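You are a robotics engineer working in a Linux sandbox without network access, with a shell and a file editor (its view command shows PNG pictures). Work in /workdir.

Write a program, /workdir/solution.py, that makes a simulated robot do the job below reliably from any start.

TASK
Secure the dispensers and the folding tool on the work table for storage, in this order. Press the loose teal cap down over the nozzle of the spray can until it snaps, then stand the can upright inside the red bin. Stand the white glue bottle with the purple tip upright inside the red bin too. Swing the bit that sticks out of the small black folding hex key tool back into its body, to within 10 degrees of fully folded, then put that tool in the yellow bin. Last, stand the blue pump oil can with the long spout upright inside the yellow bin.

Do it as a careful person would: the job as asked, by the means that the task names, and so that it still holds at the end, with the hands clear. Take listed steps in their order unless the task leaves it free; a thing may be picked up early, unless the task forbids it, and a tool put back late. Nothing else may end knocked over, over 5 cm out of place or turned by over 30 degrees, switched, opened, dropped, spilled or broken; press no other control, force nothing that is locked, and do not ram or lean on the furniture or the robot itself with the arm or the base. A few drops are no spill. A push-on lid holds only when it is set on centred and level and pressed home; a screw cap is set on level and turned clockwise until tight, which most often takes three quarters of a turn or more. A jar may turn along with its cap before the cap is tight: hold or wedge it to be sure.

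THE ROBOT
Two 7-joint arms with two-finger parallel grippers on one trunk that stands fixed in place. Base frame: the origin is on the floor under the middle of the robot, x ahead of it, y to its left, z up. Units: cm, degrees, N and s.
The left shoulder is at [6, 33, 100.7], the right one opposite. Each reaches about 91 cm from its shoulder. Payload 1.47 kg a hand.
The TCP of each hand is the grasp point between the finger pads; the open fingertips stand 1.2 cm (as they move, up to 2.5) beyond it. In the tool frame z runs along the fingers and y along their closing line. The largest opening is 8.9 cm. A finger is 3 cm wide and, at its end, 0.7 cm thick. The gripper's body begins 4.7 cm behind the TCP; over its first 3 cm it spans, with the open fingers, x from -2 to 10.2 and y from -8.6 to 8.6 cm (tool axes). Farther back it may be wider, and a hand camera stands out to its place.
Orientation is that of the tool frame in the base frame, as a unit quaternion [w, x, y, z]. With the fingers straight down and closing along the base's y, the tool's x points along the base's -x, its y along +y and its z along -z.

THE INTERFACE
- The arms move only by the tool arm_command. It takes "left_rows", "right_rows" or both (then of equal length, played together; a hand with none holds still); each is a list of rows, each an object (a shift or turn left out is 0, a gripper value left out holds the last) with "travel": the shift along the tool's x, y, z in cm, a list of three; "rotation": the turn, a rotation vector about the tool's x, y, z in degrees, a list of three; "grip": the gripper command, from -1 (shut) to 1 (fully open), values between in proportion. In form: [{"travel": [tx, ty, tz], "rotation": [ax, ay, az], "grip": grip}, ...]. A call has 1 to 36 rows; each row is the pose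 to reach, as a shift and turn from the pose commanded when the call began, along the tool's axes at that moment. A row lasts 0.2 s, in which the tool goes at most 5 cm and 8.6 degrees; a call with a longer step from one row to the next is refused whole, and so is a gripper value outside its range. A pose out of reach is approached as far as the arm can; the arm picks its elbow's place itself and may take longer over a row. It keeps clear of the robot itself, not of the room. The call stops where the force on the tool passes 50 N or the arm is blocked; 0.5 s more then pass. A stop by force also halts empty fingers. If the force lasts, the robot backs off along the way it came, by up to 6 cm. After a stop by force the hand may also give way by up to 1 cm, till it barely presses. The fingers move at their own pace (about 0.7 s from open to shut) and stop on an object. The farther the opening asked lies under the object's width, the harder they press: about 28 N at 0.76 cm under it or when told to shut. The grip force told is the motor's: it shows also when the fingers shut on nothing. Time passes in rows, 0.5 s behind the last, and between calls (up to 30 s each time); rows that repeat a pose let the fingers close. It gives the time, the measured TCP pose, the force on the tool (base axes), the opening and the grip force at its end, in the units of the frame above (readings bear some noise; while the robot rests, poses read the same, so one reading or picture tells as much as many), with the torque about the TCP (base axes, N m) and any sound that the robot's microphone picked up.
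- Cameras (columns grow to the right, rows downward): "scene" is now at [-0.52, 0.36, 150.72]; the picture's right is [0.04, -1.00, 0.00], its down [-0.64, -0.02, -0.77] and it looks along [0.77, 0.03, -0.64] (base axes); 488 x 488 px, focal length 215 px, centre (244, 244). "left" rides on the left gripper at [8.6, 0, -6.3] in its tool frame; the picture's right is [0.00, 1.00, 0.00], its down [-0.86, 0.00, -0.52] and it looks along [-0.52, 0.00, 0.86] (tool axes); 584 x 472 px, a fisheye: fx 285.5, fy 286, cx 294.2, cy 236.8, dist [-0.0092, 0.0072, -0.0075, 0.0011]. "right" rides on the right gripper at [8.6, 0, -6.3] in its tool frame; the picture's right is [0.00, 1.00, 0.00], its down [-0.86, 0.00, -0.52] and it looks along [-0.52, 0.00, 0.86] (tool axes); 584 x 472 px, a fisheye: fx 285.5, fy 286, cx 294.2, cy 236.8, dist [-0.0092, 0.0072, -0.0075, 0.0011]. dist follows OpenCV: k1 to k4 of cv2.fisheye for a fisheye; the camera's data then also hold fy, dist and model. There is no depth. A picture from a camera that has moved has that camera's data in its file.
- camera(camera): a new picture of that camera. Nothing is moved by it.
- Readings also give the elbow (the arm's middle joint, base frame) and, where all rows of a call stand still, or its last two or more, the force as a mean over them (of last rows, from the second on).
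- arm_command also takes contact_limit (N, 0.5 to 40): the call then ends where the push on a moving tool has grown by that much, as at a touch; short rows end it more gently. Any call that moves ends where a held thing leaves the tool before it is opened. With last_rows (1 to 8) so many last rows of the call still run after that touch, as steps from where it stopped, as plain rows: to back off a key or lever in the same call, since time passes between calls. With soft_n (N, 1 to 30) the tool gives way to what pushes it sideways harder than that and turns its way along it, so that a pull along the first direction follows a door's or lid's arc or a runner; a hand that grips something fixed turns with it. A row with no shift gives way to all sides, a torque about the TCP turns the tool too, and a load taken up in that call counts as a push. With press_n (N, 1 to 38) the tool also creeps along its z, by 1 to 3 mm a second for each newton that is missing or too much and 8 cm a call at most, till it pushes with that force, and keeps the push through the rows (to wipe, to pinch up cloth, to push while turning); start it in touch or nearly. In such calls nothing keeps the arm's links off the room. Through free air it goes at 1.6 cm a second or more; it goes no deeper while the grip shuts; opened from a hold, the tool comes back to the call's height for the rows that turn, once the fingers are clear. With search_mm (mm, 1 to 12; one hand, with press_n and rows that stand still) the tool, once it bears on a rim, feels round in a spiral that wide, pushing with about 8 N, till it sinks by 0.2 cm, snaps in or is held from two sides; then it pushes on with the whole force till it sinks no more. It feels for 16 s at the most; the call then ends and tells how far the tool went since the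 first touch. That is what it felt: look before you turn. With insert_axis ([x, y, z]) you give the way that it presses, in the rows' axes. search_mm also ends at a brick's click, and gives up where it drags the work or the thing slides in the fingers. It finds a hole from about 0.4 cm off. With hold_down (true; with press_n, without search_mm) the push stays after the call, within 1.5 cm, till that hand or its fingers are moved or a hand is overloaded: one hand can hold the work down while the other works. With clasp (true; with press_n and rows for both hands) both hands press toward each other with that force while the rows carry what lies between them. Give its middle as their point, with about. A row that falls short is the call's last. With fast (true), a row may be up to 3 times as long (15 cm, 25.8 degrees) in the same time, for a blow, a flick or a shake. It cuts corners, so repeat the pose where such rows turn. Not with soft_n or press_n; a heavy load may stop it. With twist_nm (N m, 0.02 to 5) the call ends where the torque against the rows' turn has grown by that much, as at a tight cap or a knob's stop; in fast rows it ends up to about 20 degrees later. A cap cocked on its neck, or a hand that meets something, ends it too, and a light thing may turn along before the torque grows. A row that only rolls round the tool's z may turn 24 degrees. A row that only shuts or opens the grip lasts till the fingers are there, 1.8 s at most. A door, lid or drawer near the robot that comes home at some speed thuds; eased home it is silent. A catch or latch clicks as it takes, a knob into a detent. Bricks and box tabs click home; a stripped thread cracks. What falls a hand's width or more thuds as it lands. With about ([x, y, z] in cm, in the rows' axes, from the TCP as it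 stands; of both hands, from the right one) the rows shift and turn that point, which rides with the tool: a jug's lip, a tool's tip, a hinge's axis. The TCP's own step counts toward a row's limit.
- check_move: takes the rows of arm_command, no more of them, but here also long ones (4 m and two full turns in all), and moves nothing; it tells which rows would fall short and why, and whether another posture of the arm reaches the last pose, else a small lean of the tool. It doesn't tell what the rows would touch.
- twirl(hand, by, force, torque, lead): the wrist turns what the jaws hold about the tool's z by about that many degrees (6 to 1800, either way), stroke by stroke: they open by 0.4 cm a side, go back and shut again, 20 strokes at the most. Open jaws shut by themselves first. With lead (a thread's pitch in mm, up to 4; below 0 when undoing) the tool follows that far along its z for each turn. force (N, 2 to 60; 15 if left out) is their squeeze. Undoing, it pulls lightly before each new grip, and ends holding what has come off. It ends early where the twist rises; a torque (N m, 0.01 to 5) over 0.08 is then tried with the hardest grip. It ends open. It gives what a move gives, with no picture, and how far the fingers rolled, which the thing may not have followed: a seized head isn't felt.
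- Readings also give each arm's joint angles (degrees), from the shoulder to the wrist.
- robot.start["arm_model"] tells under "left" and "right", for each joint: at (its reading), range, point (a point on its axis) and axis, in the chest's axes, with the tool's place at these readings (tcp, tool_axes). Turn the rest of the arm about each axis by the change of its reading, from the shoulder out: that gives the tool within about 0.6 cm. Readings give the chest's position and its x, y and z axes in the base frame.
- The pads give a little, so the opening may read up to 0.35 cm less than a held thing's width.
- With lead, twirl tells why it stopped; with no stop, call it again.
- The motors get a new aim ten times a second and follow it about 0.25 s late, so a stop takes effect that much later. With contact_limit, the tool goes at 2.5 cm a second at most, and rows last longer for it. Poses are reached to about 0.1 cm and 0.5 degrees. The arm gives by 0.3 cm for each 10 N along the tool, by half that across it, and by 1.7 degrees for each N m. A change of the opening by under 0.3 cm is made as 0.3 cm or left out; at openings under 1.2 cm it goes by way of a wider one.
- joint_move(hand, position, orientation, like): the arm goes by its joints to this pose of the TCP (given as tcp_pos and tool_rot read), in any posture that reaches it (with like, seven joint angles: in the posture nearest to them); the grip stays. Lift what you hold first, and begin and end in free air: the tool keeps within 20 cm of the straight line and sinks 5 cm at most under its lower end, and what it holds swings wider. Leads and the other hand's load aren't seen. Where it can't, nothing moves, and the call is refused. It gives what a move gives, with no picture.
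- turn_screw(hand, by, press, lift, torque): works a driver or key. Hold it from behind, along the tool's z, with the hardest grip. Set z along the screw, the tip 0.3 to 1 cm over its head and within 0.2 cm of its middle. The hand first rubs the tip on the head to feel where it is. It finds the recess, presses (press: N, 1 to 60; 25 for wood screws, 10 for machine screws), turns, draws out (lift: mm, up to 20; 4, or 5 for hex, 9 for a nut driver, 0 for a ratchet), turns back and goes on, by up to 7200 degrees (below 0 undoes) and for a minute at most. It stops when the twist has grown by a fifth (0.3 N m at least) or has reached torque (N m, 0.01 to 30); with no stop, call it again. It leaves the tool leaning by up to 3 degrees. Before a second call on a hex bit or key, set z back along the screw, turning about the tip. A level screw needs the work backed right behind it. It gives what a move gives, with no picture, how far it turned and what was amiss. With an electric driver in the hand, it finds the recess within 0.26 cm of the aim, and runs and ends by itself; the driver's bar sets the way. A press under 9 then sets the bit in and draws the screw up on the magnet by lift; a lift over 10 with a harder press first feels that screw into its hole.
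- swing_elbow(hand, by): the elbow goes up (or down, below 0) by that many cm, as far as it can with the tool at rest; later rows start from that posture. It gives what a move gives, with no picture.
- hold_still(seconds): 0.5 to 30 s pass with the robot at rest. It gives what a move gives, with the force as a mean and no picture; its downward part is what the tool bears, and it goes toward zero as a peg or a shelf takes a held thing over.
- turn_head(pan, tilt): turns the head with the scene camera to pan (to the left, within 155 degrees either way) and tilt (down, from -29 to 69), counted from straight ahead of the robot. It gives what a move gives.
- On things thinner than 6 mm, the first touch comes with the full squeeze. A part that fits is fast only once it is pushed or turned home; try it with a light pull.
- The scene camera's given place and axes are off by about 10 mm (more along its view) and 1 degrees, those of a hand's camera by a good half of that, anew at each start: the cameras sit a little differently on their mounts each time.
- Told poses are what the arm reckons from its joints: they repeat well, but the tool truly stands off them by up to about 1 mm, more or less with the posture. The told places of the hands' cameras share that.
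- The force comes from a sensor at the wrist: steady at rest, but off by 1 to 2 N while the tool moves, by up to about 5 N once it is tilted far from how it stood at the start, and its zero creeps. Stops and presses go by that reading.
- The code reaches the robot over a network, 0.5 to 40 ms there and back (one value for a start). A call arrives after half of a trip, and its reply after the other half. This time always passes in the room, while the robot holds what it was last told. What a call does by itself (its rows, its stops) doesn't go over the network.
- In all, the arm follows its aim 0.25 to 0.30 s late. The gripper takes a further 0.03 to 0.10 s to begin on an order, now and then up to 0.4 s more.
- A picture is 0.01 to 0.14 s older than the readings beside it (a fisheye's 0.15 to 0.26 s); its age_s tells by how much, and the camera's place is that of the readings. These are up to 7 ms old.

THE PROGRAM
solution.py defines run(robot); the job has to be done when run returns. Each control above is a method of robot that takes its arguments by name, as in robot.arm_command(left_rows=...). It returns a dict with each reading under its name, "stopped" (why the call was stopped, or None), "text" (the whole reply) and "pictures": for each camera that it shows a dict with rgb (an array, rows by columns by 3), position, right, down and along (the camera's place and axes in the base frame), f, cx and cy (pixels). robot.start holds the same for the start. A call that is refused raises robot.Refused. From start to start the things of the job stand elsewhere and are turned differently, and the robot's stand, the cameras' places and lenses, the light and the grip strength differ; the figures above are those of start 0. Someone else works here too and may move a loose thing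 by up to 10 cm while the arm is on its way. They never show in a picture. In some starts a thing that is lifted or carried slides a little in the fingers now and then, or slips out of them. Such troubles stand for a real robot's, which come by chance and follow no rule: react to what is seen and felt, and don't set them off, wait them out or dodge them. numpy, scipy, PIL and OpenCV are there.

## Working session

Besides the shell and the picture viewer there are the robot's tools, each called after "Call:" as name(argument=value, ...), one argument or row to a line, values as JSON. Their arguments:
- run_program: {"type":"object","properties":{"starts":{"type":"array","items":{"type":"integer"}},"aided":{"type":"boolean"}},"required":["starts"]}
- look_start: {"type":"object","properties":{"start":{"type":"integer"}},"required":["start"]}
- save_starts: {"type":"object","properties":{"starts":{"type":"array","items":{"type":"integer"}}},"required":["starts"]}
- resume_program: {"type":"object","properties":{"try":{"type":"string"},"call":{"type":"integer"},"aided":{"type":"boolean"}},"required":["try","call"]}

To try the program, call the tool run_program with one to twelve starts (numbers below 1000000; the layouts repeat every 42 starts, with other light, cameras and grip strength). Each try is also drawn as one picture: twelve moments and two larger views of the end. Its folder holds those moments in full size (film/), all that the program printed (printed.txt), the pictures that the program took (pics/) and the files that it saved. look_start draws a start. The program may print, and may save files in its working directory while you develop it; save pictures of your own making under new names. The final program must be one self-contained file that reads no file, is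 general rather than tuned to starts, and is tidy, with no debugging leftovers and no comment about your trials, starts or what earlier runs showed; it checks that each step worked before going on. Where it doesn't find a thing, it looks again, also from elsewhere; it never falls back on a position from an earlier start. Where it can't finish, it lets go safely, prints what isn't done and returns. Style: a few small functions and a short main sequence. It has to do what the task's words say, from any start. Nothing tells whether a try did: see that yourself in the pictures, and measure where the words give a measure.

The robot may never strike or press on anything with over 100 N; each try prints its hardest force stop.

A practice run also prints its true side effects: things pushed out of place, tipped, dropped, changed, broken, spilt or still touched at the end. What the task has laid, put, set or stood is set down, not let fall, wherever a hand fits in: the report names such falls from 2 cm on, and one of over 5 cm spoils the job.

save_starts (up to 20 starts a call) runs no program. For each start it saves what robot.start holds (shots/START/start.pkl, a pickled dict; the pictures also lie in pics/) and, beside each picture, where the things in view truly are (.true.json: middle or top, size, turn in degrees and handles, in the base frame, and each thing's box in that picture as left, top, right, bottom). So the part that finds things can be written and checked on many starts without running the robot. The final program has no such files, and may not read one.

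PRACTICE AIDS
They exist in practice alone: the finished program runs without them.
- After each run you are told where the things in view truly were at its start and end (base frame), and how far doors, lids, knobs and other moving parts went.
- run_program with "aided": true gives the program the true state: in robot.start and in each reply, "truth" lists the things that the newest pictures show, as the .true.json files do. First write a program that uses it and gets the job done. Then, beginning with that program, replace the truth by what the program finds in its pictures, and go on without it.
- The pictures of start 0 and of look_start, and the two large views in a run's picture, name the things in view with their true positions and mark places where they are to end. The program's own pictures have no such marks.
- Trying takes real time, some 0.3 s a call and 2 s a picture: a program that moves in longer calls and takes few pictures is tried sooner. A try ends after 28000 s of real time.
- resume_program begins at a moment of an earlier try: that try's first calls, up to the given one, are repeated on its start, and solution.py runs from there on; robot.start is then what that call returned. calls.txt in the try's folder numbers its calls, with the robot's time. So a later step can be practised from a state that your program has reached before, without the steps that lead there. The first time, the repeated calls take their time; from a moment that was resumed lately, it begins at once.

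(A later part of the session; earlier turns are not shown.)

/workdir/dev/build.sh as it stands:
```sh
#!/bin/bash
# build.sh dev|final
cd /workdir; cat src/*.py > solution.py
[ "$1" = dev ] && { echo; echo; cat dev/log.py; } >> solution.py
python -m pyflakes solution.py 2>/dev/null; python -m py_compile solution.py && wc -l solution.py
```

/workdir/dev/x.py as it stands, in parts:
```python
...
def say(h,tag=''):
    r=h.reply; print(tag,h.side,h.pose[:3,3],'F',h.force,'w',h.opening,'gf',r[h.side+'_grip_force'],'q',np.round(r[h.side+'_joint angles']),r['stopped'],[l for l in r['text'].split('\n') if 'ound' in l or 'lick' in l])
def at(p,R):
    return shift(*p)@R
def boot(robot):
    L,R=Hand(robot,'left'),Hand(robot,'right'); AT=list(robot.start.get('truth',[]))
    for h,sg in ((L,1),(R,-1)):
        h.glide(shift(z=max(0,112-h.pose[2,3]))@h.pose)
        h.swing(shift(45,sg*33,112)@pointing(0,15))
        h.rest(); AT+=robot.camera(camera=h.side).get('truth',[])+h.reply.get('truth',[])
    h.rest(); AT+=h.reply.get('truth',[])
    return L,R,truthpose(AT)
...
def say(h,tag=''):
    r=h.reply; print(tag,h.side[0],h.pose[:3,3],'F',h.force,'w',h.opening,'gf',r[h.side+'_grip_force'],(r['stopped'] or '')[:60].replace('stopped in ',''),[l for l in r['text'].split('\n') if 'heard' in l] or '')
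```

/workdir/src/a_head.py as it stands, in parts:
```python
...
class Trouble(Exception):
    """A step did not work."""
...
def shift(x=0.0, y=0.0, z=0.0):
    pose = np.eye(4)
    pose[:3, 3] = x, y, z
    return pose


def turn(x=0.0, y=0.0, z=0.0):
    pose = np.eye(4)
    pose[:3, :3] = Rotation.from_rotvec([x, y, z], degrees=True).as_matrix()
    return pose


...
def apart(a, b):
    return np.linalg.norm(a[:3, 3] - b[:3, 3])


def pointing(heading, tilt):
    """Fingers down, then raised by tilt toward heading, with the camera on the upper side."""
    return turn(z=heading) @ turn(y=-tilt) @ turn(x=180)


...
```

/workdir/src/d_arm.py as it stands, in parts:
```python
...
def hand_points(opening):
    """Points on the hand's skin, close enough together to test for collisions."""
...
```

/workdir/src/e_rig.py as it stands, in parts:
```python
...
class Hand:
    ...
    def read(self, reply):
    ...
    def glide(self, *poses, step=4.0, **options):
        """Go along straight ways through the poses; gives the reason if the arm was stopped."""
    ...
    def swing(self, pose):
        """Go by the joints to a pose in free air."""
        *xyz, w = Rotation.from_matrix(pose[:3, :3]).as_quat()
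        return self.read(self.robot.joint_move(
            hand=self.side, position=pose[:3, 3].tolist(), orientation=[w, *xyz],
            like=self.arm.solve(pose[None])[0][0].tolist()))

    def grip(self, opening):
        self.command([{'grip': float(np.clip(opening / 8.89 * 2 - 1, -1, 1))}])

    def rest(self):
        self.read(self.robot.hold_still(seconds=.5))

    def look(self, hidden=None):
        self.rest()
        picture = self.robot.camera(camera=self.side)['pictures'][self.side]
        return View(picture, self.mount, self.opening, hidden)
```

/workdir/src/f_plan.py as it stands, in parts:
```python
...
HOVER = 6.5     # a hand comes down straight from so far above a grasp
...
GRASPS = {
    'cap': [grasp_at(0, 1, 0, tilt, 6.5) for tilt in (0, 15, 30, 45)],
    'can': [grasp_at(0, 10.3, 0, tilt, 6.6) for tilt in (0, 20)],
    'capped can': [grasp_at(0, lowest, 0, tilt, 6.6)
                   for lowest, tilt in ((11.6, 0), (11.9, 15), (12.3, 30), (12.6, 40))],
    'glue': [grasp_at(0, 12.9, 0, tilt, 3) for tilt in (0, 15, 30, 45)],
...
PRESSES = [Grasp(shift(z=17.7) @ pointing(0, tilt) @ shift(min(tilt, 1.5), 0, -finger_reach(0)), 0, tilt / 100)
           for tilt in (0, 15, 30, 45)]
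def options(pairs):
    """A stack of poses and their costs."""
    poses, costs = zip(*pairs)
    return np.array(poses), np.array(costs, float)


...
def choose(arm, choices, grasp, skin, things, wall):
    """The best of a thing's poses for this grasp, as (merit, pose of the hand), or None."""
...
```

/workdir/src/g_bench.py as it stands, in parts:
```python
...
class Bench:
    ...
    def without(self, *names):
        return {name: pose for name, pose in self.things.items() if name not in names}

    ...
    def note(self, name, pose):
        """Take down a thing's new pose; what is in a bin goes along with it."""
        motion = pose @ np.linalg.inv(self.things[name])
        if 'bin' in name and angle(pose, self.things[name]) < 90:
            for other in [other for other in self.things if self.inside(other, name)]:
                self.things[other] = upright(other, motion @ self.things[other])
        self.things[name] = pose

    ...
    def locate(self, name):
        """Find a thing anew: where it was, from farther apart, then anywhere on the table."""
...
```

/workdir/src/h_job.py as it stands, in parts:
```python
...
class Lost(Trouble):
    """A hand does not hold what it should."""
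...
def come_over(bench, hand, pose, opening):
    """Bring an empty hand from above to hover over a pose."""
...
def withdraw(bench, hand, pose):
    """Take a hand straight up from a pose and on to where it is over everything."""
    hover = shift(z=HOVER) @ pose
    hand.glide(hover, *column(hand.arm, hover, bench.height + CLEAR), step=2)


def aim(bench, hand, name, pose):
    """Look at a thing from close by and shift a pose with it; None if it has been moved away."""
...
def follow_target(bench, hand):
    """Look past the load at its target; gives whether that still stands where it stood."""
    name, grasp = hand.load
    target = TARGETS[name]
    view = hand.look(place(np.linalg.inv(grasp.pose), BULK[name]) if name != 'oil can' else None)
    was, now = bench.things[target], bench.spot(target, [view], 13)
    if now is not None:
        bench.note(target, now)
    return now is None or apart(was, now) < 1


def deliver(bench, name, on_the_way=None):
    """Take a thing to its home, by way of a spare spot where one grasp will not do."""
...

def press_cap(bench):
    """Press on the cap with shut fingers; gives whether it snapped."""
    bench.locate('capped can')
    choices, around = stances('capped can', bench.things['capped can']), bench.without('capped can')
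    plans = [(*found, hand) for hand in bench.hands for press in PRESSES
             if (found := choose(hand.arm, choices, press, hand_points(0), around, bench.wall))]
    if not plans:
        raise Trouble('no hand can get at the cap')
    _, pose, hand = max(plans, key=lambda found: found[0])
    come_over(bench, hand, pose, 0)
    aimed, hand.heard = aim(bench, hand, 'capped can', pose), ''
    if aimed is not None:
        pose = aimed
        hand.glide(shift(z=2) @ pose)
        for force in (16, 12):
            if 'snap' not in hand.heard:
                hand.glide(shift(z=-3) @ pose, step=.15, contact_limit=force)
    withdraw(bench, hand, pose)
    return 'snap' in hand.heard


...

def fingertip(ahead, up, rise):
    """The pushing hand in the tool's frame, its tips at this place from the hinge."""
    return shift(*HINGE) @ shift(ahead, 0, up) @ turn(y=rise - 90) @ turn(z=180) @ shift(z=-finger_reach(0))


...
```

```bash
cd /workdir; cat > solution.py <<'E'
exec(open('/workdir/dev/x.py').read())
def tr(h,n):
    h.look(); h.rest(); return np.array([t for t in h.reply['truth'] if t['name']==n][0]['centre'])
def run(robot):
    L,R,T=boot(robot)
    cap,can=T['cap'][:3,3],T['can'][:3,3]
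    O=pointing(0,0); g=at(cap+[0,0,3],O)
    L.swing(shift(z=24)@g); L.glide(shift(z=3)@g); L.glide(g,step=1); L.grip(6); L.glide(shift(z=20)@g)
    def seton(dx,dy):
        t=at(can+[dx,dy,16],O); L.glide(shift(z=5)@t); L.glide(shift(z=1)@t,step=1)
        L.glide(shift(z=-.5)@t,contact_limit=2,step=.3); L.grip(8.6); return t
    def press(t):
        L.glide(shift(z=7)@t); L.grip(0); print('offset',tr(L,'lid')-tr(L,'contact cleaner can')); L.heard=''
        L.glide(shift(z=2)@t,contact_limit=22,step=.2); say(L,'press'); L.glide(shift(z=7)@t); L.grip(8.6); print('offset',tr(L,'lid')-tr(L,'contact cleaner can')); return 'snap' in L.heard
    if cap[1]<20:
        for d in (.45,.37,.3,.22,.15):
            t=seton(d,0)
            if press(t): print('snapped at',d); break
            L.glide(t,step=1); L.grip(6); L.glide(shift(z=5)@t,step=1)
    else:
        t=seton(.5,.45); print('offset',tr(L,'lid')-tr(L,'contact cleaner can'))
        for hd in (0,60,-30):
            p=at(can+[0,0,13.55],pointing(hd,0)); L.glide(shift(z=7)@p); L.glide(p,step=1,contact_limit=5); L.grip(6); say(L); L.grip(8.6); L.glide(shift(z=7)@L.pose)
            print('offset',tr(L,'lid')-tr(L,'contact cleaner can'),tr(L,'contact cleaner can')-can)
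        print(press(at(can+[0,0,16],O)))
E
```

```text
(no output)
```

Call:
run_program(
  starts=[1,29],
  aided=true,
)

```text
start 1: the program ran to its end; ended at 43 s after 35 calls; force stops 0; side effects: none; picture: runs/016_start1/film.png
truly, at the start (base frame, cm): contact cleaner can middle [52.3, 4.5, 79.6], turned 19.0 degrees; parts bin top [55.5, -14.3, 71.9], turned 98.0 degrees; glue bottle middle [50.0, -35.5, 80.2], turned -84.0 degrees; folding hex key tool middle [65.1, 10.7, 72.6], turned -23.0 degrees; parts bin middle [55.6, 39.3, 77.7], turned 123.0 degrees; oil can middle [52.4, -55.2, 80.8], turned 89.0 degrees; parts bin top [55.6, 39.3, 71.9], turned 123.0 degrees; lid middle [52.0, 18.0, 73.8], turned 90.0 degrees; parts bin middle [55.5, -14.3, 77.7], turned 98.0 degrees
truly, at the end (base frame, cm): contact cleaner can middle [52.3, 4.5, 79.6], turned 19.0 degrees; parts bin top [55.5, -14.3, 71.9], turned 98.0 degrees; glue bottle middle [50.0, -35.5, 80.2], turned -84.0 degrees; fold-out cross-head bit middle [67.3, 15.5, 72.5], turned to 178.0 degrees (shut 0.0, open 180.0); folding hex key tool middle [65.1, 10.7, 72.6], turned -23.0 degrees; parts bin middle [55.6, 39.3, 77.7], turned 123.0 degrees; oil can middle [52.4, -55.2, 80.8], turned 89.0 degrees; parts bin top [55.6, 39.3, 71.9], turned 123.0 degrees; lid middle [52.3, 4.5, 86.8], turned 89.0 degrees; four millimetre hex key middle [63.4, 9.2, 72.7], turned to 0.0 degrees (shut 0.0, open 180.0); five millimetre hex key middle [64.0, 8.9, 72.7], turned to 0.0 degrees (shut 0.0, open 180.0); six millimetre hex key middle [64.8, 8.6, 72.7], turned to 0.0 degrees (shut 0.0, open 180.0); two millimetre hex key middle [65.1, 13.0, 72.6], turned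 to 0.0 degrees (shut 0.0, open 180.0); parts bin middle [55.5, -14.3, 77.7], turned 98.0 degrees; three millimetre hex key middle [66.8, 12.3, 72.6], turned to 0.0 degrees (shut 0.0, open 180.0); spare nozzle wheel middle [47.1, -13.5, 72.4], turned 98.0 degrees
truly, parts that move: fold-out cross-head bit turns from 0 (shut) to 180 (open) degrees: 178 at the start, 178 to 178 on the way, 178 at the end; four millimetre hex key turns from 0 (shut) to 180 (open) degrees: 0 at the start, 0 to 0 on the way, 0 at the end; five millimetre hex key turns from 0 (shut) to 180 (open) degrees: 0 at the start, 0 to 0 on the way, 0 at the end; six millimetre hex key turns from 0 (shut) to 180 (open) degrees: 0 at the start, 0 to 0 on the way, 0 at the end; two millimetre hex key turns from 0 (shut) to 180 (open) degrees: 0 at the start, 0 to 0 on the way, 0 at the end; three millimetre hex key turns from 0 (shut) to 180 (open) degrees: 0 at the start, 0 to 0 on the way, 0 at the end
offset [0.  0.  7.3]
press l [53.    4.32 91.46] F [0.  0.3 0.9] w 0.0 gf 22.2 row 25 (left hand): the force on the tool changed ['heard: snap']
offset [0.  0.  7.2]
snapped at 0.45

start 29: the program ran to its end; ended at 96 s after 83 calls; force stops 0; side effects: none; picture: runs/016_start29/film.png
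truly, at the start (base frame, cm): contact cleaner can middle [51.4, 6.9, 79.6], turned 174.0 degrees; parts bin top [55.9, -11.3, 71.9], turned -108.0 degrees; glue bottle middle [68.0, -29.3, 80.2], turned -89.0 degrees; folding hex key tool middle [65.6, 19.3, 72.6], turned 146.0 degrees; parts bin middle [52.3, 45.6, 77.7], turned -12.0 degrees; oil can middle [53.3, -37.6, 80.8], turned 114.0 degrees; parts bin top [52.3, 45.6, 71.9], turned -12.0 degrees; lid middle [52.0, 23.0, 73.8], turned 90.0 degrees; parts bin middle [55.9, -11.3, 77.7], turned -108.0 degrees
truly, at the end (base frame, cm): contact cleaner can middle [51.4, 6.9, 79.6], turned 173.0 degrees; parts bin top [55.9, -11.3, 71.9], turned -108.0 degrees; glue bottle middle [68.0, -29.3, 80.2], turned -89.0 degrees; fold-out cross-head bit middle [62.5, 15.0, 72.5], turned to 178.0 degrees (shut 0.0, open 180.0); folding hex key tool middle [65.6, 19.3, 72.6], turned 146.0 degrees; parts bin middle [52.3, 45.6, 77.7], turned -12.0 degrees; oil can middle [53.3, -37.6, 80.8], turned 114.0 degrees; parts bin top [52.3, 45.6, 71.9], turned -12.0 degrees; lid middle [51.4, 6.9, 86.8], turned 90.0 degrees; parts bin middle [55.9, -11.3, 77.7], turned -108.0 degrees; three millimetre hex key middle [63.6, 18.1, 72.6], turned to 0.0 degrees (shut 0.0, open 180.0); two millimetre hex key middle [65.2, 17.1, 72.6], turned to 0.0 degrees (shut 0.0, open 180.0); six millimetre hex key middle [66.2, 21.4, 72.7], turned to 0.0 degrees (shut 0.0, open 180.0); five millimetre hex key middle [67.0, 20.9, 72.7], turned to 0.0 degrees (shut 0.0, open 180.0); four millimetre hex key middle [67.5, 20.5, 72.7], turned to 0.0 degrees (shut 0.0, open 180.0); spare nozzle wheel middle [64.1, -10.3, 72.4], turned -108.0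 degrees
truly, parts that move: fold-out cross-head bit turns from 0 (shut) to 180 (open) degrees: 178 at the start, 178 to 178 on the way, 178 at the end; three millimetre hex key turns from 0 (shut) to 180 (open) degrees: 0 at the start, 0 to 0 on the way, 0 at the end; six millimetre hex key turns from 0 (shut) to 180 (open) degrees: 0 at the start, 0 to 0 on the way, 0 at the end; five millimetre hex key turns from 0 (shut) to 180 (open) degrees: 0 at the start, 0 to 0 on the way, 0 at the end; four millimetre hex key turns from 0 (shut) to 180 (open) degrees: 0 at the start, 0 to 0 on the way, 0 at the end; two millimetre hex key turns from 0 (shut) to 180 (open) degrees: 0 at the start, 0 to 0 on the way, 0 at the end
offset [0.4 0.4 7.3]
 l [51.52  6.97 85.3 ] F [0.  1.9 4. ] w 6.57 gf 16.2  
offset [0.  0.  7.3] [0.1 0.  8.1]
 l [51.37  6.86 85.12] F [ 0.6 -0.5  0.5] w 6.64 gf 16.9  
offset [0.  0.  7.3] [0.  0.  8.1]
 l [51.36  6.83 85.1 ] F [0.8 0.8 0.7] w 6.76 gf 19.8  
offset [ 0.  -0.1  7.3] [0.  0.  8.1]
offset [ 0.  -0.1  7.3]
press l [51.65  6.68 91.52] F [ 0.3 -0.1  0.5] w 0.0 gf 19.7 row 24 (left hand): the force on the tool changed ['heard: snap']
offset [0.  0.  7.2]
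True
```

```bash
cd /workdir; python - <<'E'
s=open('src/h_job.py').read()
s=s.replace("""    if now is not None:
        bench.note(target, now)
    return now is None or apart(was, now) < 1
""","""    if now is None or apart(was, now) < .8:
        return True
    bench.note(target, now)
    return False
""")
i=s.index("def press_cap"); j=s.index("def fingertip")
s=s[:i]+'''def come_to_cap(bench, grasps, yaws, opening):
    """Hover over the cap on the can; gives the hand and the pose to go down to."""
    choices = options((bench.things['capped can'] @ turn(z=yaw), 0) for yaw in yaws)
    plans = [(*found, hand) for hand, grasp in itertools.product(bench.hands, grasps)
             if (found := choose(hand.arm, choices, grasp, hand_points(opening),
                                 bench.without('capped can'), bench.wall))]
    if not plans:
        raise Trouble('no hand can get at the cap')
    _, pose, hand = max(plans, key=lambda found: found[0])
    come_over(bench, hand, pose, opening)
    aimed = aim(bench, hand, 'capped can', pose)
    if aimed is None:
        withdraw(bench, hand, pose)
        raise Lost('the can is not where it was seen')
    hand.glide(shift(z=HOVER) @ aimed)
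    return hand, aimed


def press_cap(bench):
    """Press on the cap with shut fingers; gives whether it snapped."""
    hand, pose = come_to_cap(bench, PRESSES, range(0, 360, 15), 0)
    hand.heard = ''
    hand.glide(shift(z=1.5) @ pose)
    for force in (18, 28):
        if 'snap' not in hand.heard:
            hand.glide(shift(z=-3) @ pose, step=.15, contact_limit=force)
    withdraw(bench, hand, pose)
    return 'snap' in hand.heard


def centre_cap(bench, heading):
    """Line the cap up with the can by closing the fingers lightly on both."""
    yaws = [heading + side + yaw for side in (0, 180) for yaw in range(-30, 31, 15)]
    hand, pose = come_to_cap(bench, GRASPS['capped can'], yaws, 8.8)
    if not hand.glide(pose, step=1, contact_limit=5):
        hand.grip(6)
        hand.grip(8.8)
    withdraw(bench, hand, pose)


def cap_can(bench):
    deliver(bench, 'cap')
    del bench.things['cap']
    bench.things['capped can'] = bench.things.pop('can')
    for attempt in range(5):
        try:
            bench.locate('capped can')
            if attempt:
                centre_cap(bench, 90 * attempt + 45)
            if press_cap(bench):
                return
        except Lost:
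            continue
    raise Trouble('the cap does not snap')


'''+s[j:]
open('src/h_job.py','w').write(s)
E
dev/build.sh dev
```

```text
1177 solution.py
```

Call:
run_program(
  starts=[1,9],
  aided=true,
)

```text
start 1: the program ran to its end; ended at 296 s after 200 calls; force stops 0; side effects: multitool is still touched; picture: runs/017_start1/film.png
truly, at the start (base frame, cm): contact cleaner can middle [52.3, 4.5, 79.6], turned 19.0 degrees; parts bin top [55.5, -14.3, 71.9], turned 98.0 degrees; glue bottle middle [50.0, -35.5, 80.2], turned -84.0 degrees; folding hex key tool middle [65.1, 10.7, 72.6], turned -23.0 degrees; parts bin middle [55.6, 39.3, 77.7], turned 123.0 degrees; oil can middle [52.4, -55.2, 80.8], turned 89.0 degrees; parts bin top [55.6, 39.3, 71.9], turned 123.0 degrees; lid middle [52.0, 18.0, 73.8], turned 90.0 degrees; parts bin middle [55.5, -14.3, 77.7], turned 98.0 degrees
truly, at the end (base frame, cm): contact cleaner can middle [61.3, -13.5, 80.0], turned -4.0 degrees; parts bin top [55.5, -14.3, 71.9], turned 98.0 degrees; glue bottle middle [52.7, -12.7, 80.6], turned 19.0 degrees; fold-out cross-head bit middle [67.3, 15.8, 96.3], turned to 176.4 degrees (shut 0.0, open 180.0); folding hex key tool middle [65.3, 11.0, 96.5], turned -21.0 degrees; parts bin middle [55.6, 39.3, 77.7], turned 123.0 degrees; oil can middle [52.4, -55.2, 80.8], turned 89.0 degrees; parts bin top [55.6, 39.3, 71.9], turned 123.0 degrees; five millimetre hex key middle [64.2, 9.1, 96.7], turned to 0.4 degrees (shut 0.0, open 180.0); six millimetre hex key middle [65.1, 8.8, 96.7], turned to 0.4 degrees (shut 0.0, open 180.0); four millimetre hex key middle [63.6, 9.3, 96.7], turned to 0.4 degrees (shut 0.0, open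 180.0); two millimetre hex key middle [65.2, 13.2, 96.5], turned to 0.4 degrees (shut 0.0, open 180.0); three millimetre hex key middle [66.9, 12.6, 96.5], turned to 0.4 degrees (shut 0.0, open 180.0); lid middle [61.3, -13.5, 87.2], turned 28.0 degrees; black hand vacuum plug middle [79.5, 10.0, 73.4], turned -25.0 degrees; parts bin middle [55.5, -14.3, 77.7], turned 98.0 degrees
truly, parts that move: fold-out cross-head bit turns from 0 (shut) to 180 (open) degrees: 178 at the start, 176.4 to 178 on the way, 176.4 at the end; five millimetre hex key turns from 0 (shut) to 180 (open) degrees: 0 at the start, 0 to 0.4 on the way, 0.4 at the end; six millimetre hex key turns from 0 (shut) to 180 (open) degrees: 0 at the start, 0 to 0.4 on the way, 0.4 at the end; four millimetre hex key turns from 0 (shut) to 180 (open) degrees: 0 at the start, 0 to 0.4 on the way, 0.4 at the end; hand vacuum switch turns from -11 (shut) to 11 (open) degrees: -11 at the start, -11 to -11 on the way, -11 at the end; dust cup release button slides from 0 (shut) to 3 (open) mm: -0 at the start, -0 to -0 on the way, -0 at the end; fan rotor turns from 0 (shut) to 360 (open) degrees: -0 at the start, -0 to -0 on the way, -0 at the end; three millimetre hex key turns from 0 (shut) to 180 (open) degrees: 0 at the start, 0 to 0.4 on the way, 0.4 at the end
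Stopped: it found no way there; nothing moved. Not done: folding the tool and putting it in the yellow bin; standing the oil can in the yellow bin

start 9: the program ran to its end; ended at 182 s after 126 calls; force stops 0; side effects: contact cleaner is still touched; contact cleaner/cap is still touched; picture: runs/017_start9/film.png
truly, at the start (base frame, cm): contact cleaner can middle [51.4, 12.7, 79.6], turned -137.0 degrees; glue bottle middle [59.7, -26.9, 80.2], turned -22.0 degrees; folding hex key tool middle [65.7, 17.4, 72.6], turned 167.0 degrees; parts bin middle [56.2, 45.2, 77.7], turned 0.0 degrees; oil can middle [58.2, -52.8, 80.8], turned 71.0 degrees; parts bin top [56.2, 45.2, 71.9], turned 0.0 degrees; lid middle [52.0, 23.0, 73.8], turned 90.0 degrees; parts bin middle [58.0, -10.0, 77.7], turned 180.0 degrees
truly, at the end (base frame, cm): contact cleaner can middle [47.4, -6.3, 96.0], turned -146.0 degrees; parts bin top [58.0, -10.0, 71.9], turned 180.0 degrees; glue bottle middle [59.7, -26.9, 80.2], turned -22.0 degrees; fold-out cross-head bit middle [64.3, 12.3, 72.5], turned to 178.0 degrees (shut 0.0, open 180.0); folding hex key tool middle [65.7, 17.4, 72.6], turned 167.0 degrees; parts bin middle [56.2, 45.2, 77.7], turned 0.0 degrees; oil can middle [58.2, -52.8, 80.8], turned 71.0 degrees; parts bin top [56.2, 45.2, 71.9], turned 0.0 degrees; lid middle [47.3, -6.2, 103.2], turned 162.0 degrees; parts bin middle [58.0, -10.0, 77.7], turned 180.0 degrees; spare nozzle wheel middle [56.0, -18.2, 72.4], turned 180.0 degrees; spare nozzle wheel middle [61.5, -17.5, 72.4], turned 180.0 degrees; grey fan plug middle [50.0, -72.5, 93.0], turned 180.0 degrees; three millimetre hex key middle [64.3, 15.5, 72.6],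 turned to 0.0 degrees (shut 0.0, open 180.0); two millimetre hex key middle [66.1, 15.1, 72.6], turned to 0.0 degrees (shut 0.0, open 180.0); hand vacuum cord middle [77.6, -12.5, 72.1]
truly, parts that move: fold-out cross-head bit turns from 0 (shut) to 180 (open) degrees: 178 at the start, 178 to 178 on the way, 178 at the end; six millimetre hex key turns from 0 (shut) to 180 (open) degrees: 0 at the start, 0 to 0 on the way, 0 at the end; five millimetre hex key turns from 0 (shut) to 180 (open) degrees: 0 at the start, 0 to 0 on the way, 0 at the end; hand vacuum switch turns from -11 (shut) to 11 (open) degrees: -11 at the start, -11 to -11 on the way, -11 at the end; dust cup release button slides from 0 (shut) to 3 (open) mm: -0 at the start, -0 to -0 on the way, -0 at the end; three millimetre hex key turns from 0 (shut) to 180 (open) degrees: 0 at the start, 0 to 0 on the way, 0 at the end; fan rotor turns from 0 (shut) to 360 (open) degrees: -0 at the start, -0 to -0 on the way, -0 at the end; four millimetre hex key turns from 0 (shut) to 180 (open) degrees: 0 at the start, 0 to 0 on the way, 0 at the end
Stopped: there is no way to put the capped can down. Not done: standing the can in the red bin; standing the glue in the red bin; folding the tool and putting it in the yellow bin; standing the oil can in the yellow bin
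```

```bash
cd /workdir; ls; wc -l src/*.py dev/*.py; cat src/a_head.py src/b_view.py
```

```text
__pycache__
dev
pics
runs
shots
solution.py
src
start0
  109 src/a_head.py
  256 src/b_view.py
   24 src/c_hand.py
   63 src/d_arm.py
   72 src/e_rig.py
  147 src/f_plan.py
  116 src/g_bench.py
  309 src/h_job.py
   13 dev/alltruth.py
   89 dev/base.py
   63 dev/cal.py
   28 dev/colstat.py
   24 dev/lay.py
   18 dev/load.py
   79 dev/log.py
   12 dev/mont.py
   19 dev/rect.py
   12 dev/summ.py
   11 dev/t1.py
   23 dev/t_carve.py
   30 dev/t_find.py
   21 dev/t_fold.py
   47 dev/t_oil.py
   35 dev/t_plan.py
   13 dev/t_tool.py
   35 dev/x.py
 1668 total
"""Cap the spray can, fold the hex key tool and put four things away in two bins.

Lengths are in cm, angles in degrees; a pose is a 4 x 4 matrix in the base frame.
"""
import functools
import itertools
from collections import namedtuple

import cv2
import numpy as np
from scipy.optimize import least_squares
from scipy.spatial import ConvexHull
from scipy.spatial.transform import Rotation


class Trouble(Exception):
    """A step did not work."""


# ---------------------------------------------------------------- geometry

def shift(x=0.0, y=0.0, z=0.0):
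    pose = np.eye(4)
    pose[:3, 3] = x, y, z
    return pose


def turn(x=0.0, y=0.0, z=0.0):
    pose = np.eye(4)
    pose[:3, :3] = Rotation.from_rotvec([x, y, z], degrees=True).as_matrix()
    return pose


def place(pose, points):
    """Points given in the frame of a pose (or of a stack of poses), in the outer frame."""
    return np.asarray(points) @ np.swapaxes(pose[..., :3, :3], -1, -2) + pose[..., None, :3, 3]


def yaw_of(pose):
    return np.degrees(np.arctan2(pose[1, 0], pose[0, 0]))


def apart(a, b):
    return np.linalg.norm(a[:3, 3] - b[:3, 3])


def pointing(heading, tilt):
    """Fingers down, then raised by tilt toward heading, with the camera on the upper side."""
    return turn(z=heading) @ turn(y=-tilt) @ turn(x=180)


def lathe(*profile):
    """Points of a round body, from (radius, height) pairs."""
    angles = np.radians(np.arange(0, 360, 7.5))
    return np.array([(r * np.cos(a), r * np.sin(a), z) for r, z in profile for a in angles])


def tube(a, b):
    """Points of a piece of the oil can's spout."""
    ball = lathe(*((.38 * np.cos(t), .38 * np.sin(t)) for t in np.linspace(-1.5, 1.5, 7)))[::4]
    return np.vstack([ball + a, ball + b])


def block(*levels):
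    """Corners of a box, from (half length, half width, height) triples."""
    return np.array([(a * i, b * j, z) for a, b, z in levels for i in (-1, 1) for j in (-1, 1)])


# ---------------------------------------------------------------- what things look like
# A thing's frame lies in the middle of its foot. Its x points to a bin's low front, to the
# hex tool's hinge and to the oil can's handle.

HUES = {'red': (-14, 7, .55), 'wood': (7, 27, .33), 'brass': (27, 55, .3), 'yellow': (33, 55, .5),
        'teal': (155, 198, .25), 'blue': (208, 240, .28), 'purple': (255, 310, .28)}
CAP_SEAT = 13.0     # height of the cap's lower edge once it has snapped on
BIN_FLOOR = 0.4
ROUND = ('cap', 'can', 'capped can', 'glue')
TARGETS = {'cap': 'can', 'capped can': 'red bin', 'glue': 'red bin', 'tool': 'yellow bin',
           'oil can': 'yellow bin'}
HINGE = np.array([3.35, 0.0, 1.1])
SPOUT = np.array([(-1, 0, 14.7), (-2, 0, 16.1), (-4, 0, 17.4), (-6, 0, 17.9), (-8, 0, 18.2),
                  (-10, 0, 18.2), (-11.8, 0, 18.2)])
BIN = block((11.4, 7.1, 0), (11.7, 7.4, 12.5))
CAP = lathe((3.28, 0), (3.2, 4.35), (3.0, 4.6))

# Convex parts, each with its colour.
OUTLINES = {
    'cap': [('teal', CAP)],
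    'can': [('pale', lathe((3.3, .2), (3.3, 12.6), (2.7, 13.6), (1.6, 14.6)))],
    'capped can': [('pale', lathe((3.3, .2), (3.3, CAP_SEAT))), ('teal', CAP + [0, 0, CAP_SEAT])],
    'glue': [('purple', lathe((1.5, 12.7), (1.5, 14.7)))],
    'tool': [('grey', block((4.05, 1.85, .2), (4.05, 1.85, 2.0)))],
    'oil can': [('blue', lathe((3.9, .2), (3.9, 7), (2, 9.3))),
                ('brass', lathe((1.95, 9.4), (1.95, 11.1))),
                ('brass', tube(*SPOUT[:2])), ('brass', tube(*SPOUT[3::2]))],
    'red bin': [('red', BIN)],
    'yellow bin': [('yellow', BIN)],
}
# Level cuts (colour, height, half length, half width); a cut as long as it is wide is round.
CUTS = {
    'cap': [('teal', .5, 3.2, 3.2), ('teal', 4.3, 3.2, 3.2)],
    'can': [('pale', 3, 3.2, 3.2), ('pale', 7, 3.2, 3.2), ('pale', 11, 3.2, 3.2), ('pale', 14, 2, 2)],
    'capped can': [('pale', 5, 3.2, 3.2), ('teal', 13.5, 3.2, 3.2), ('teal', 17.3, 3.2, 3.2)],
    'glue': [('purple', 13, 1.5, 1.5), ('purple', 14.6, 1.5, 1.5)],
    'tool': [('grey', 1.2, 4.1, 2), ('dark', 1.2, 4.1, 2)],
    'oil can': [('blue', 1, 3.8, 3.8), ('blue', 6.5, 3.8, 3.8)],
    'red bin': [('red', 1, 11.4, 7.1), ('red', 11.5, 11.7, 7.4)],
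    'yellow bin': [('yellow', 1, 11.4, 7.1), ('yellow', 11.5, 11.7, 7.4)],
}


# ---------------------------------------------------------------- pictures

class View:
    """A picture of a hand's fisheye camera, with its colour masks."""

    def __init__(self, picture, mount, opening, load=None):
        self.picture = picture
        self.focal = np.array([picture['f'], picture['fy']])
        self.centre = np.array([picture['cx'], picture['cy']])
        axes = np.column_stack([picture[key] for key in ('right', 'down', 'along')])
        self.told = shift(*picture['position'])
        self.told[:3, :3] = Rotation.from_matrix(axes).as_matrix()
        self.remount(mount)
        self.rgb = cv2.GaussianBlur(picture['rgb'].astype(np.float32) / 255, (0, 0), .7)
        self.seen = self.unhidden(opening, load)
        self.masks = self.colours()

    def remount(self, mount):
        """Correct the told camera pose by the mount's error (a shift and a turn)."""
        self.pose = self.told @ shift(*mount[:3]) @ turn(*mount[3:])
        self.origin = self.pose[:3, 3]

    def bend(self, angle):
        return angle * np.polyval([*self.picture['dist'][::-1], 1], angle ** 2)

    def lens(self, local):
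        radius = np.hypot(local[..., 0], local[..., 1]) + 1e-9
        angle = np.minimum(np.arctan2(radius, local[..., 2]), 1.5)
        return local[..., :2] * (self.bend(angle) / radius)[..., None] * self.focal + self.centre - .5

    def project(self, points):
        return self.lens((points - self.origin) @ self.pose[:3, :3])

    def rays(self, pixels):
        flat = (pixels + .5 - self.centre) / self.focal
        radius = np.linalg.norm(flat, axis=-1, keepdims=True) + 1e-9
        angles = np.linspace(0, 1.5, 600)
        angle = np.interp(radius, self.bend(angles), angles)
        return np.concatenate([flat / radius * np.sin(angle), np.cos(angle)], -1) @ self.pose[:3, :3].T

    def unhidden(self, opening, load):
        """Where the picture shows neither the lens's rim nor the hand or the points of its load."""
        rows, columns = self.rgb.shape[:2]
        seen = np.zeros((rows, columns), np.float32)
        cv2.circle(seen, tuple(int(c) for c in self.centre), 290, 1, -1)
        seen[int(.87 * rows):] = 0
        camera = shift(8.65, 0, -6.3) @ turn(y=-31.2) @ turn(z=90)
        for part in [*hand_parts(opening)[:6], *([] if load is None else [load])]:
            pixels = self.lens(place(np.linalg.inv(camera), part)).astype(np.int32)
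            cv2.fillConvexPoly(seen, cv2.convexHull(pixels), 0)
        return cv2.erode(seen, np.ones((19, 29), np.uint8))

    def colours(self):
        hue, saturation, value = cv2.split(cv2.cvtColor(self.rgb, cv2.COLOR_RGB2HSV))
        hue = (hue + 40) % 360 - 40
        masks = {name: (hue > low) & (hue <= high) & (saturation > least) & (value > .06)
                 for name, (low, high, least) in HUES.items()}
        level = np.median(value[masks['wood']]) if masks['wood'].any() else .4
        masks['grey'] = (saturation < .33) | (value < .3 * level)
        masks['dark'] = (saturation < .42) & (value < .7 * level)
        masks['pale'] = (saturation < .33) & (value > .75 * level)
        return {name: mask * self.seen for name, mask in masks.items()}


def sample(image, pixels):
    pixels = pixels.astype(np.float32)
    return cv2.remap(image, pixels[..., 0], pixels[..., 1], cv2.INTER_LINEAR)


def share(views, colour, points):
    """For a 2-D array of points: in what share of the views each has this colour."""
    hits, seen = 0, .2
    for view in views:
        pixels = view.project(points)
        hits = hits + sample(view.masks[colour], pixels)
        seen = seen + sample(view.seen, pixels)
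    return hits / seen


def matches(views):
    """Pairs of views with the pixels that show the same spots."""
    sift = cv2.SIFT_create(2500, contrastThreshold=.015, enable_precise_upscale=True)
    features = []
    for view in views:
        grey = cv2.createCLAHE(3, (6, 6)).apply(cv2.cvtColor(view.picture['rgb'], cv2.COLOR_RGB2GRAY))
        keys, marks = sift.detectAndCompute(grey, view.seen.astype(np.uint8))
        features.append((view, np.array([key.pt for key in keys]), marks))
    for (a, at_a, marks_a), (b, at_b, marks_b) in itertools.combinations(features, 2):
        good = [(m.queryIdx, m.trainIdx) for m, n in cv2.BFMatcher().knnMatch(marks_a, marks_b, k=2)
                if m.distance < .75 * n.distance]
        if len(good) > 5:
            i, j = np.transpose(good)
            _, miss, far = triangulate(a, b, at_a[i], at_b[j])
            keep = (abs(miss) < 12) & (far > 12) & (far < 150)
            yield a, b, at_a[i[keep]], at_b[j[keep]]


def triangulate(a, b, pixels_a, pixels_b):
    """Where rays meet, by how many pixels they miss each other, and how far away."""
    ray_a, ray_b, base = a.rays(pixels_a), b.rays(pixels_b), b.origin - a.origin
    normal = np.cross(ray_a, ray_b)
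    square = (normal ** 2).sum(1) + 1e-9
    far_a = (np.cross(base, ray_b) * normal).sum(1) / square
    far_b = (np.cross(base, ray_a) * normal).sum(1) / square
    points = (a.origin + ray_a * far_a[:, None] + b.origin + ray_b * far_b[:, None]) / 2
    miss = normal @ base / np.sqrt(square) / np.hypot(far_a, far_b) * a.focal[0]
    return points, miss, np.minimum(far_a, far_b)


def calibrate(views):
    """The mount's error that makes one camera's views agree, and the spots they then show."""
    pairs = list(matches(views))

    def misses(mount):
        for view in views:
            view.remount(mount)
        return np.concatenate([triangulate(*pair)[1] for pair in pairs] + [mount / 2])

    mount = np.zeros(6)
    for scale in (2, .5):
        mount = least_squares(misses, mount, loss='cauchy', f_scale=scale).x
    agree = abs(misses(mount)[:-6]) < 1
    return mount, np.vstack([triangulate(*pair)[0] for pair in pairs])[agree]


def table_height(points):
    counts, edges = np.histogram(points[:, 2], np.arange(40, 100, .5))
    height = edges[np.argmax(np.convolve(counts, [1, 1, 1], 'same'))] + .25
    for band in (1, .4):
        height = np.median(points[abs(points[:, 2] - height) < band, 2])
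    return height


# ---------------------------------------------------------------- finding things

def stencil(length, width, yaw, cell):
    """A filter that takes the mean of a cut's rim from the mean of its inside."""
    half = int((np.hypot(length, width) + 2) / cell)
    x, y = np.mgrid[-half:half + 1, -half:half + 1] * cell
    c, s = np.cos(np.radians(yaw)), np.sin(np.radians(yaw))
    along, across = abs(c * x + s * y) - length, abs(c * y - s * x) - width
    out = np.hypot(x, y) - width if length == width else np.maximum(along, across)
    inside, rim = out < 0, (out > .3) & (out < 1.8)
    ends, sides = rim & (along > across), rim & (along <= across)
    return inside / inside.sum() - (ends / ends.sum() + sides / sides.sum()) / 2


def search(name, views, height, area, taken):
    """The upright pose in an area (x from, x to, y from, y to) that suits the views best."""
    cell = .8 if 'bin' in name else .4
    x, y = np.meshgrid(np.arange(*area[:2], cell), np.arange(*area[2:], cell), indexing='ij')
    cuts = [(share(views, colour, np.dstack([x, y, 0 * x + height + z])), length, width)
            for colour, z, length, width in CUTS[name]]
    yaws = [0] if cuts[0][1] == cuts[0][2] else range(0, 180, 6)
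    scores = np.array([np.mean([cv2.filter2D(cut, -1, stencil(length, width, yaw, cell),
                                             borderType=cv2.BORDER_REPLICATE)
                                for cut, length, width in cuts], 0) for yaw in yaws])
    for pose in taken:
        scores[:, np.hypot(x - pose[0, 3], y - pose[1, 3]) < 4.5] = -1
    k, i, j = np.unravel_index(np.argmax(scores), scores.shape)
    return shift(x[i, j], y[i, j], height) @ turn(z=yaws[k])


def contour(view, pose, points):
    """Evenly spread points of a convex part's outline, in the thing's own frame."""
    local = place(pose, points) - view.origin
    axes = np.linalg.svd(local.mean(0)[None])[2]
    flat = local @ axes.T
    corners = points[ConvexHull(flat[:, 1:] / flat[:, :1]).vertices]
    corners = np.vstack([corners, corners[:1]])
    run = np.r_[0, np.cumsum(np.linalg.norm(np.diff(corners, axis=0), axis=1))]
    return np.column_stack([np.interp(np.linspace(0, run[-1], 90, endpoint=False), run, column)
                            for column in corners.T])


def edges(view, pose, colour, points, window):
    """Outline points, their normals in the picture and the colour's edge near each of them."""
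    rim = contour(view, pose, points)
    pixels = view.project(place(pose, rim))
    normals = (np.roll(pixels, 1, 0) - np.roll(pixels, -1, 0))[:, ::-1] * [1, -1]
    normals /= np.linalg.norm(normals, axis=1, keepdims=True) + 1e-9
    normals *= np.sign(((pixels - pixels.mean(0)) * normals).sum())
    steps = np.arange(-window - 3, window + 3.1, .5)
    lines = pixels[:, None] + steps[:, None] * normals[:, None]
    rgb, mask = sample(view.rgb, lines), sample(view.masks[colour], lines)
    contrast = np.linalg.norm(rgb[:, 8:-4] - rgb[:, 4:-8], axis=2)
    border = np.clip(mask[:, :-12] - mask[:, 12:], 0, 1)
    best = np.argmax(contrast * (border + .1) * np.exp(-.5 * (steps[6:-6] / window) ** 2), axis=1)
    each = np.arange(len(rim))
    seen = sample(view.seen, lines).min(1) > .5
    keep = seen & (border[each, best] > .5)
    return rim[keep], normals[keep], lines[each, best + 6][keep], seen.sum()


def fit(name, pose, views, free, parts=None, windows=(10, 6, 3, 2)):
    """Move a pose along its free axes (0-2 shifts, 3-5 turns) onto the edges in the views.

    Gives the pose and the share of the visible outline that lies on an edge.
    """
    def moved(values):
        step = np.zeros(6)
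        step[list(free)] = values
        return pose @ shift(*step[:3]) @ turn(*step[3:] * 10)

    def misses(values):
        trial = moved(values)
        return np.concatenate([((view.project(place(trial, rim)) - edge) * normals).sum(1)
                               for view, rim, normals, edge, _ in found] + [values])

    for window in windows:
        found = [(view, *edges(view, pose, colour, points, window))
                 for view in views for colour, points in OUTLINES[name][:parts]]
        result = least_squares(misses, np.zeros(len(free)), loss='cauchy', f_scale=window / 3)
        pose = moved(result.x)
    return pose, (abs(result.fun[:-len(free)]) < 2).sum() / (sum(part[-1] for part in found) + 20)



def bit_sign(views, pose):
    """How plainly the views show a thin pale line where the tool's bit would stick out."""
    x, y = np.mgrid[4.9:7.6:.2, -1.2:1.21:.08]
    lines = []
    for view in views:
        pixels = view.project(place(pose, np.dstack([x, y, 0 * x + 1])))
        rgb = sample(view.rgb, pixels)
        paleness = rgb.min(2) / (rgb.max(2) + .05) * sample(view.seen, pixels)
        lines.append(np.median(paleness - np.median(paleness, 1, keepdims=True), 0).max())
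    return 5 * np.mean(lines)


def facing(name, pose, views):
    """How well the views agree with the way that a thing is turned."""
    if name == 'tool':
        return bit_sign(views, pose)
    if name == 'oil can':
        return share(views, 'brass', place(pose, np.linspace(SPOUT[:-1], SPOUT[1:], 4))).mean()
    y, z = np.mgrid[-4:4.1, 9.5:12.1:.5]
    return share(views, name.split()[0], place(pose, np.dstack([0 * y - 11.5, y, z]))).mean()


def recognise(name, views, height, area, taken, expected=None):
    """A thing's pose in the views, and the share of its outline that they show there."""
    free = (0, 1) if name in ROUND else (0, 1, 5)
    pose = search(name, views, height, area, taken)
    if name == 'oil can':
        pose = fit(name, pose, views, (0, 1), parts=1)[0]
        pose = max((pose @ turn(z=yaw) for yaw in range(0, 360, 2)), key=lambda p: facing(name, p, views))
        free = (0, 1, 3, 4, 5)
    fits = [fit(name, guess, views, free) for guess in (pose, expected) if guess is not None]
    pose, quality = max(fits, key=lambda found: found[1])
    if name == 'tool' or 'bin' in name:
        pose = max(pose, pose @ turn(z=180), key=lambda p: facing(name, p, views)
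                   + (expected is not None and .1 * (angle(p, expected) < 45)))
    return pose, quality
```

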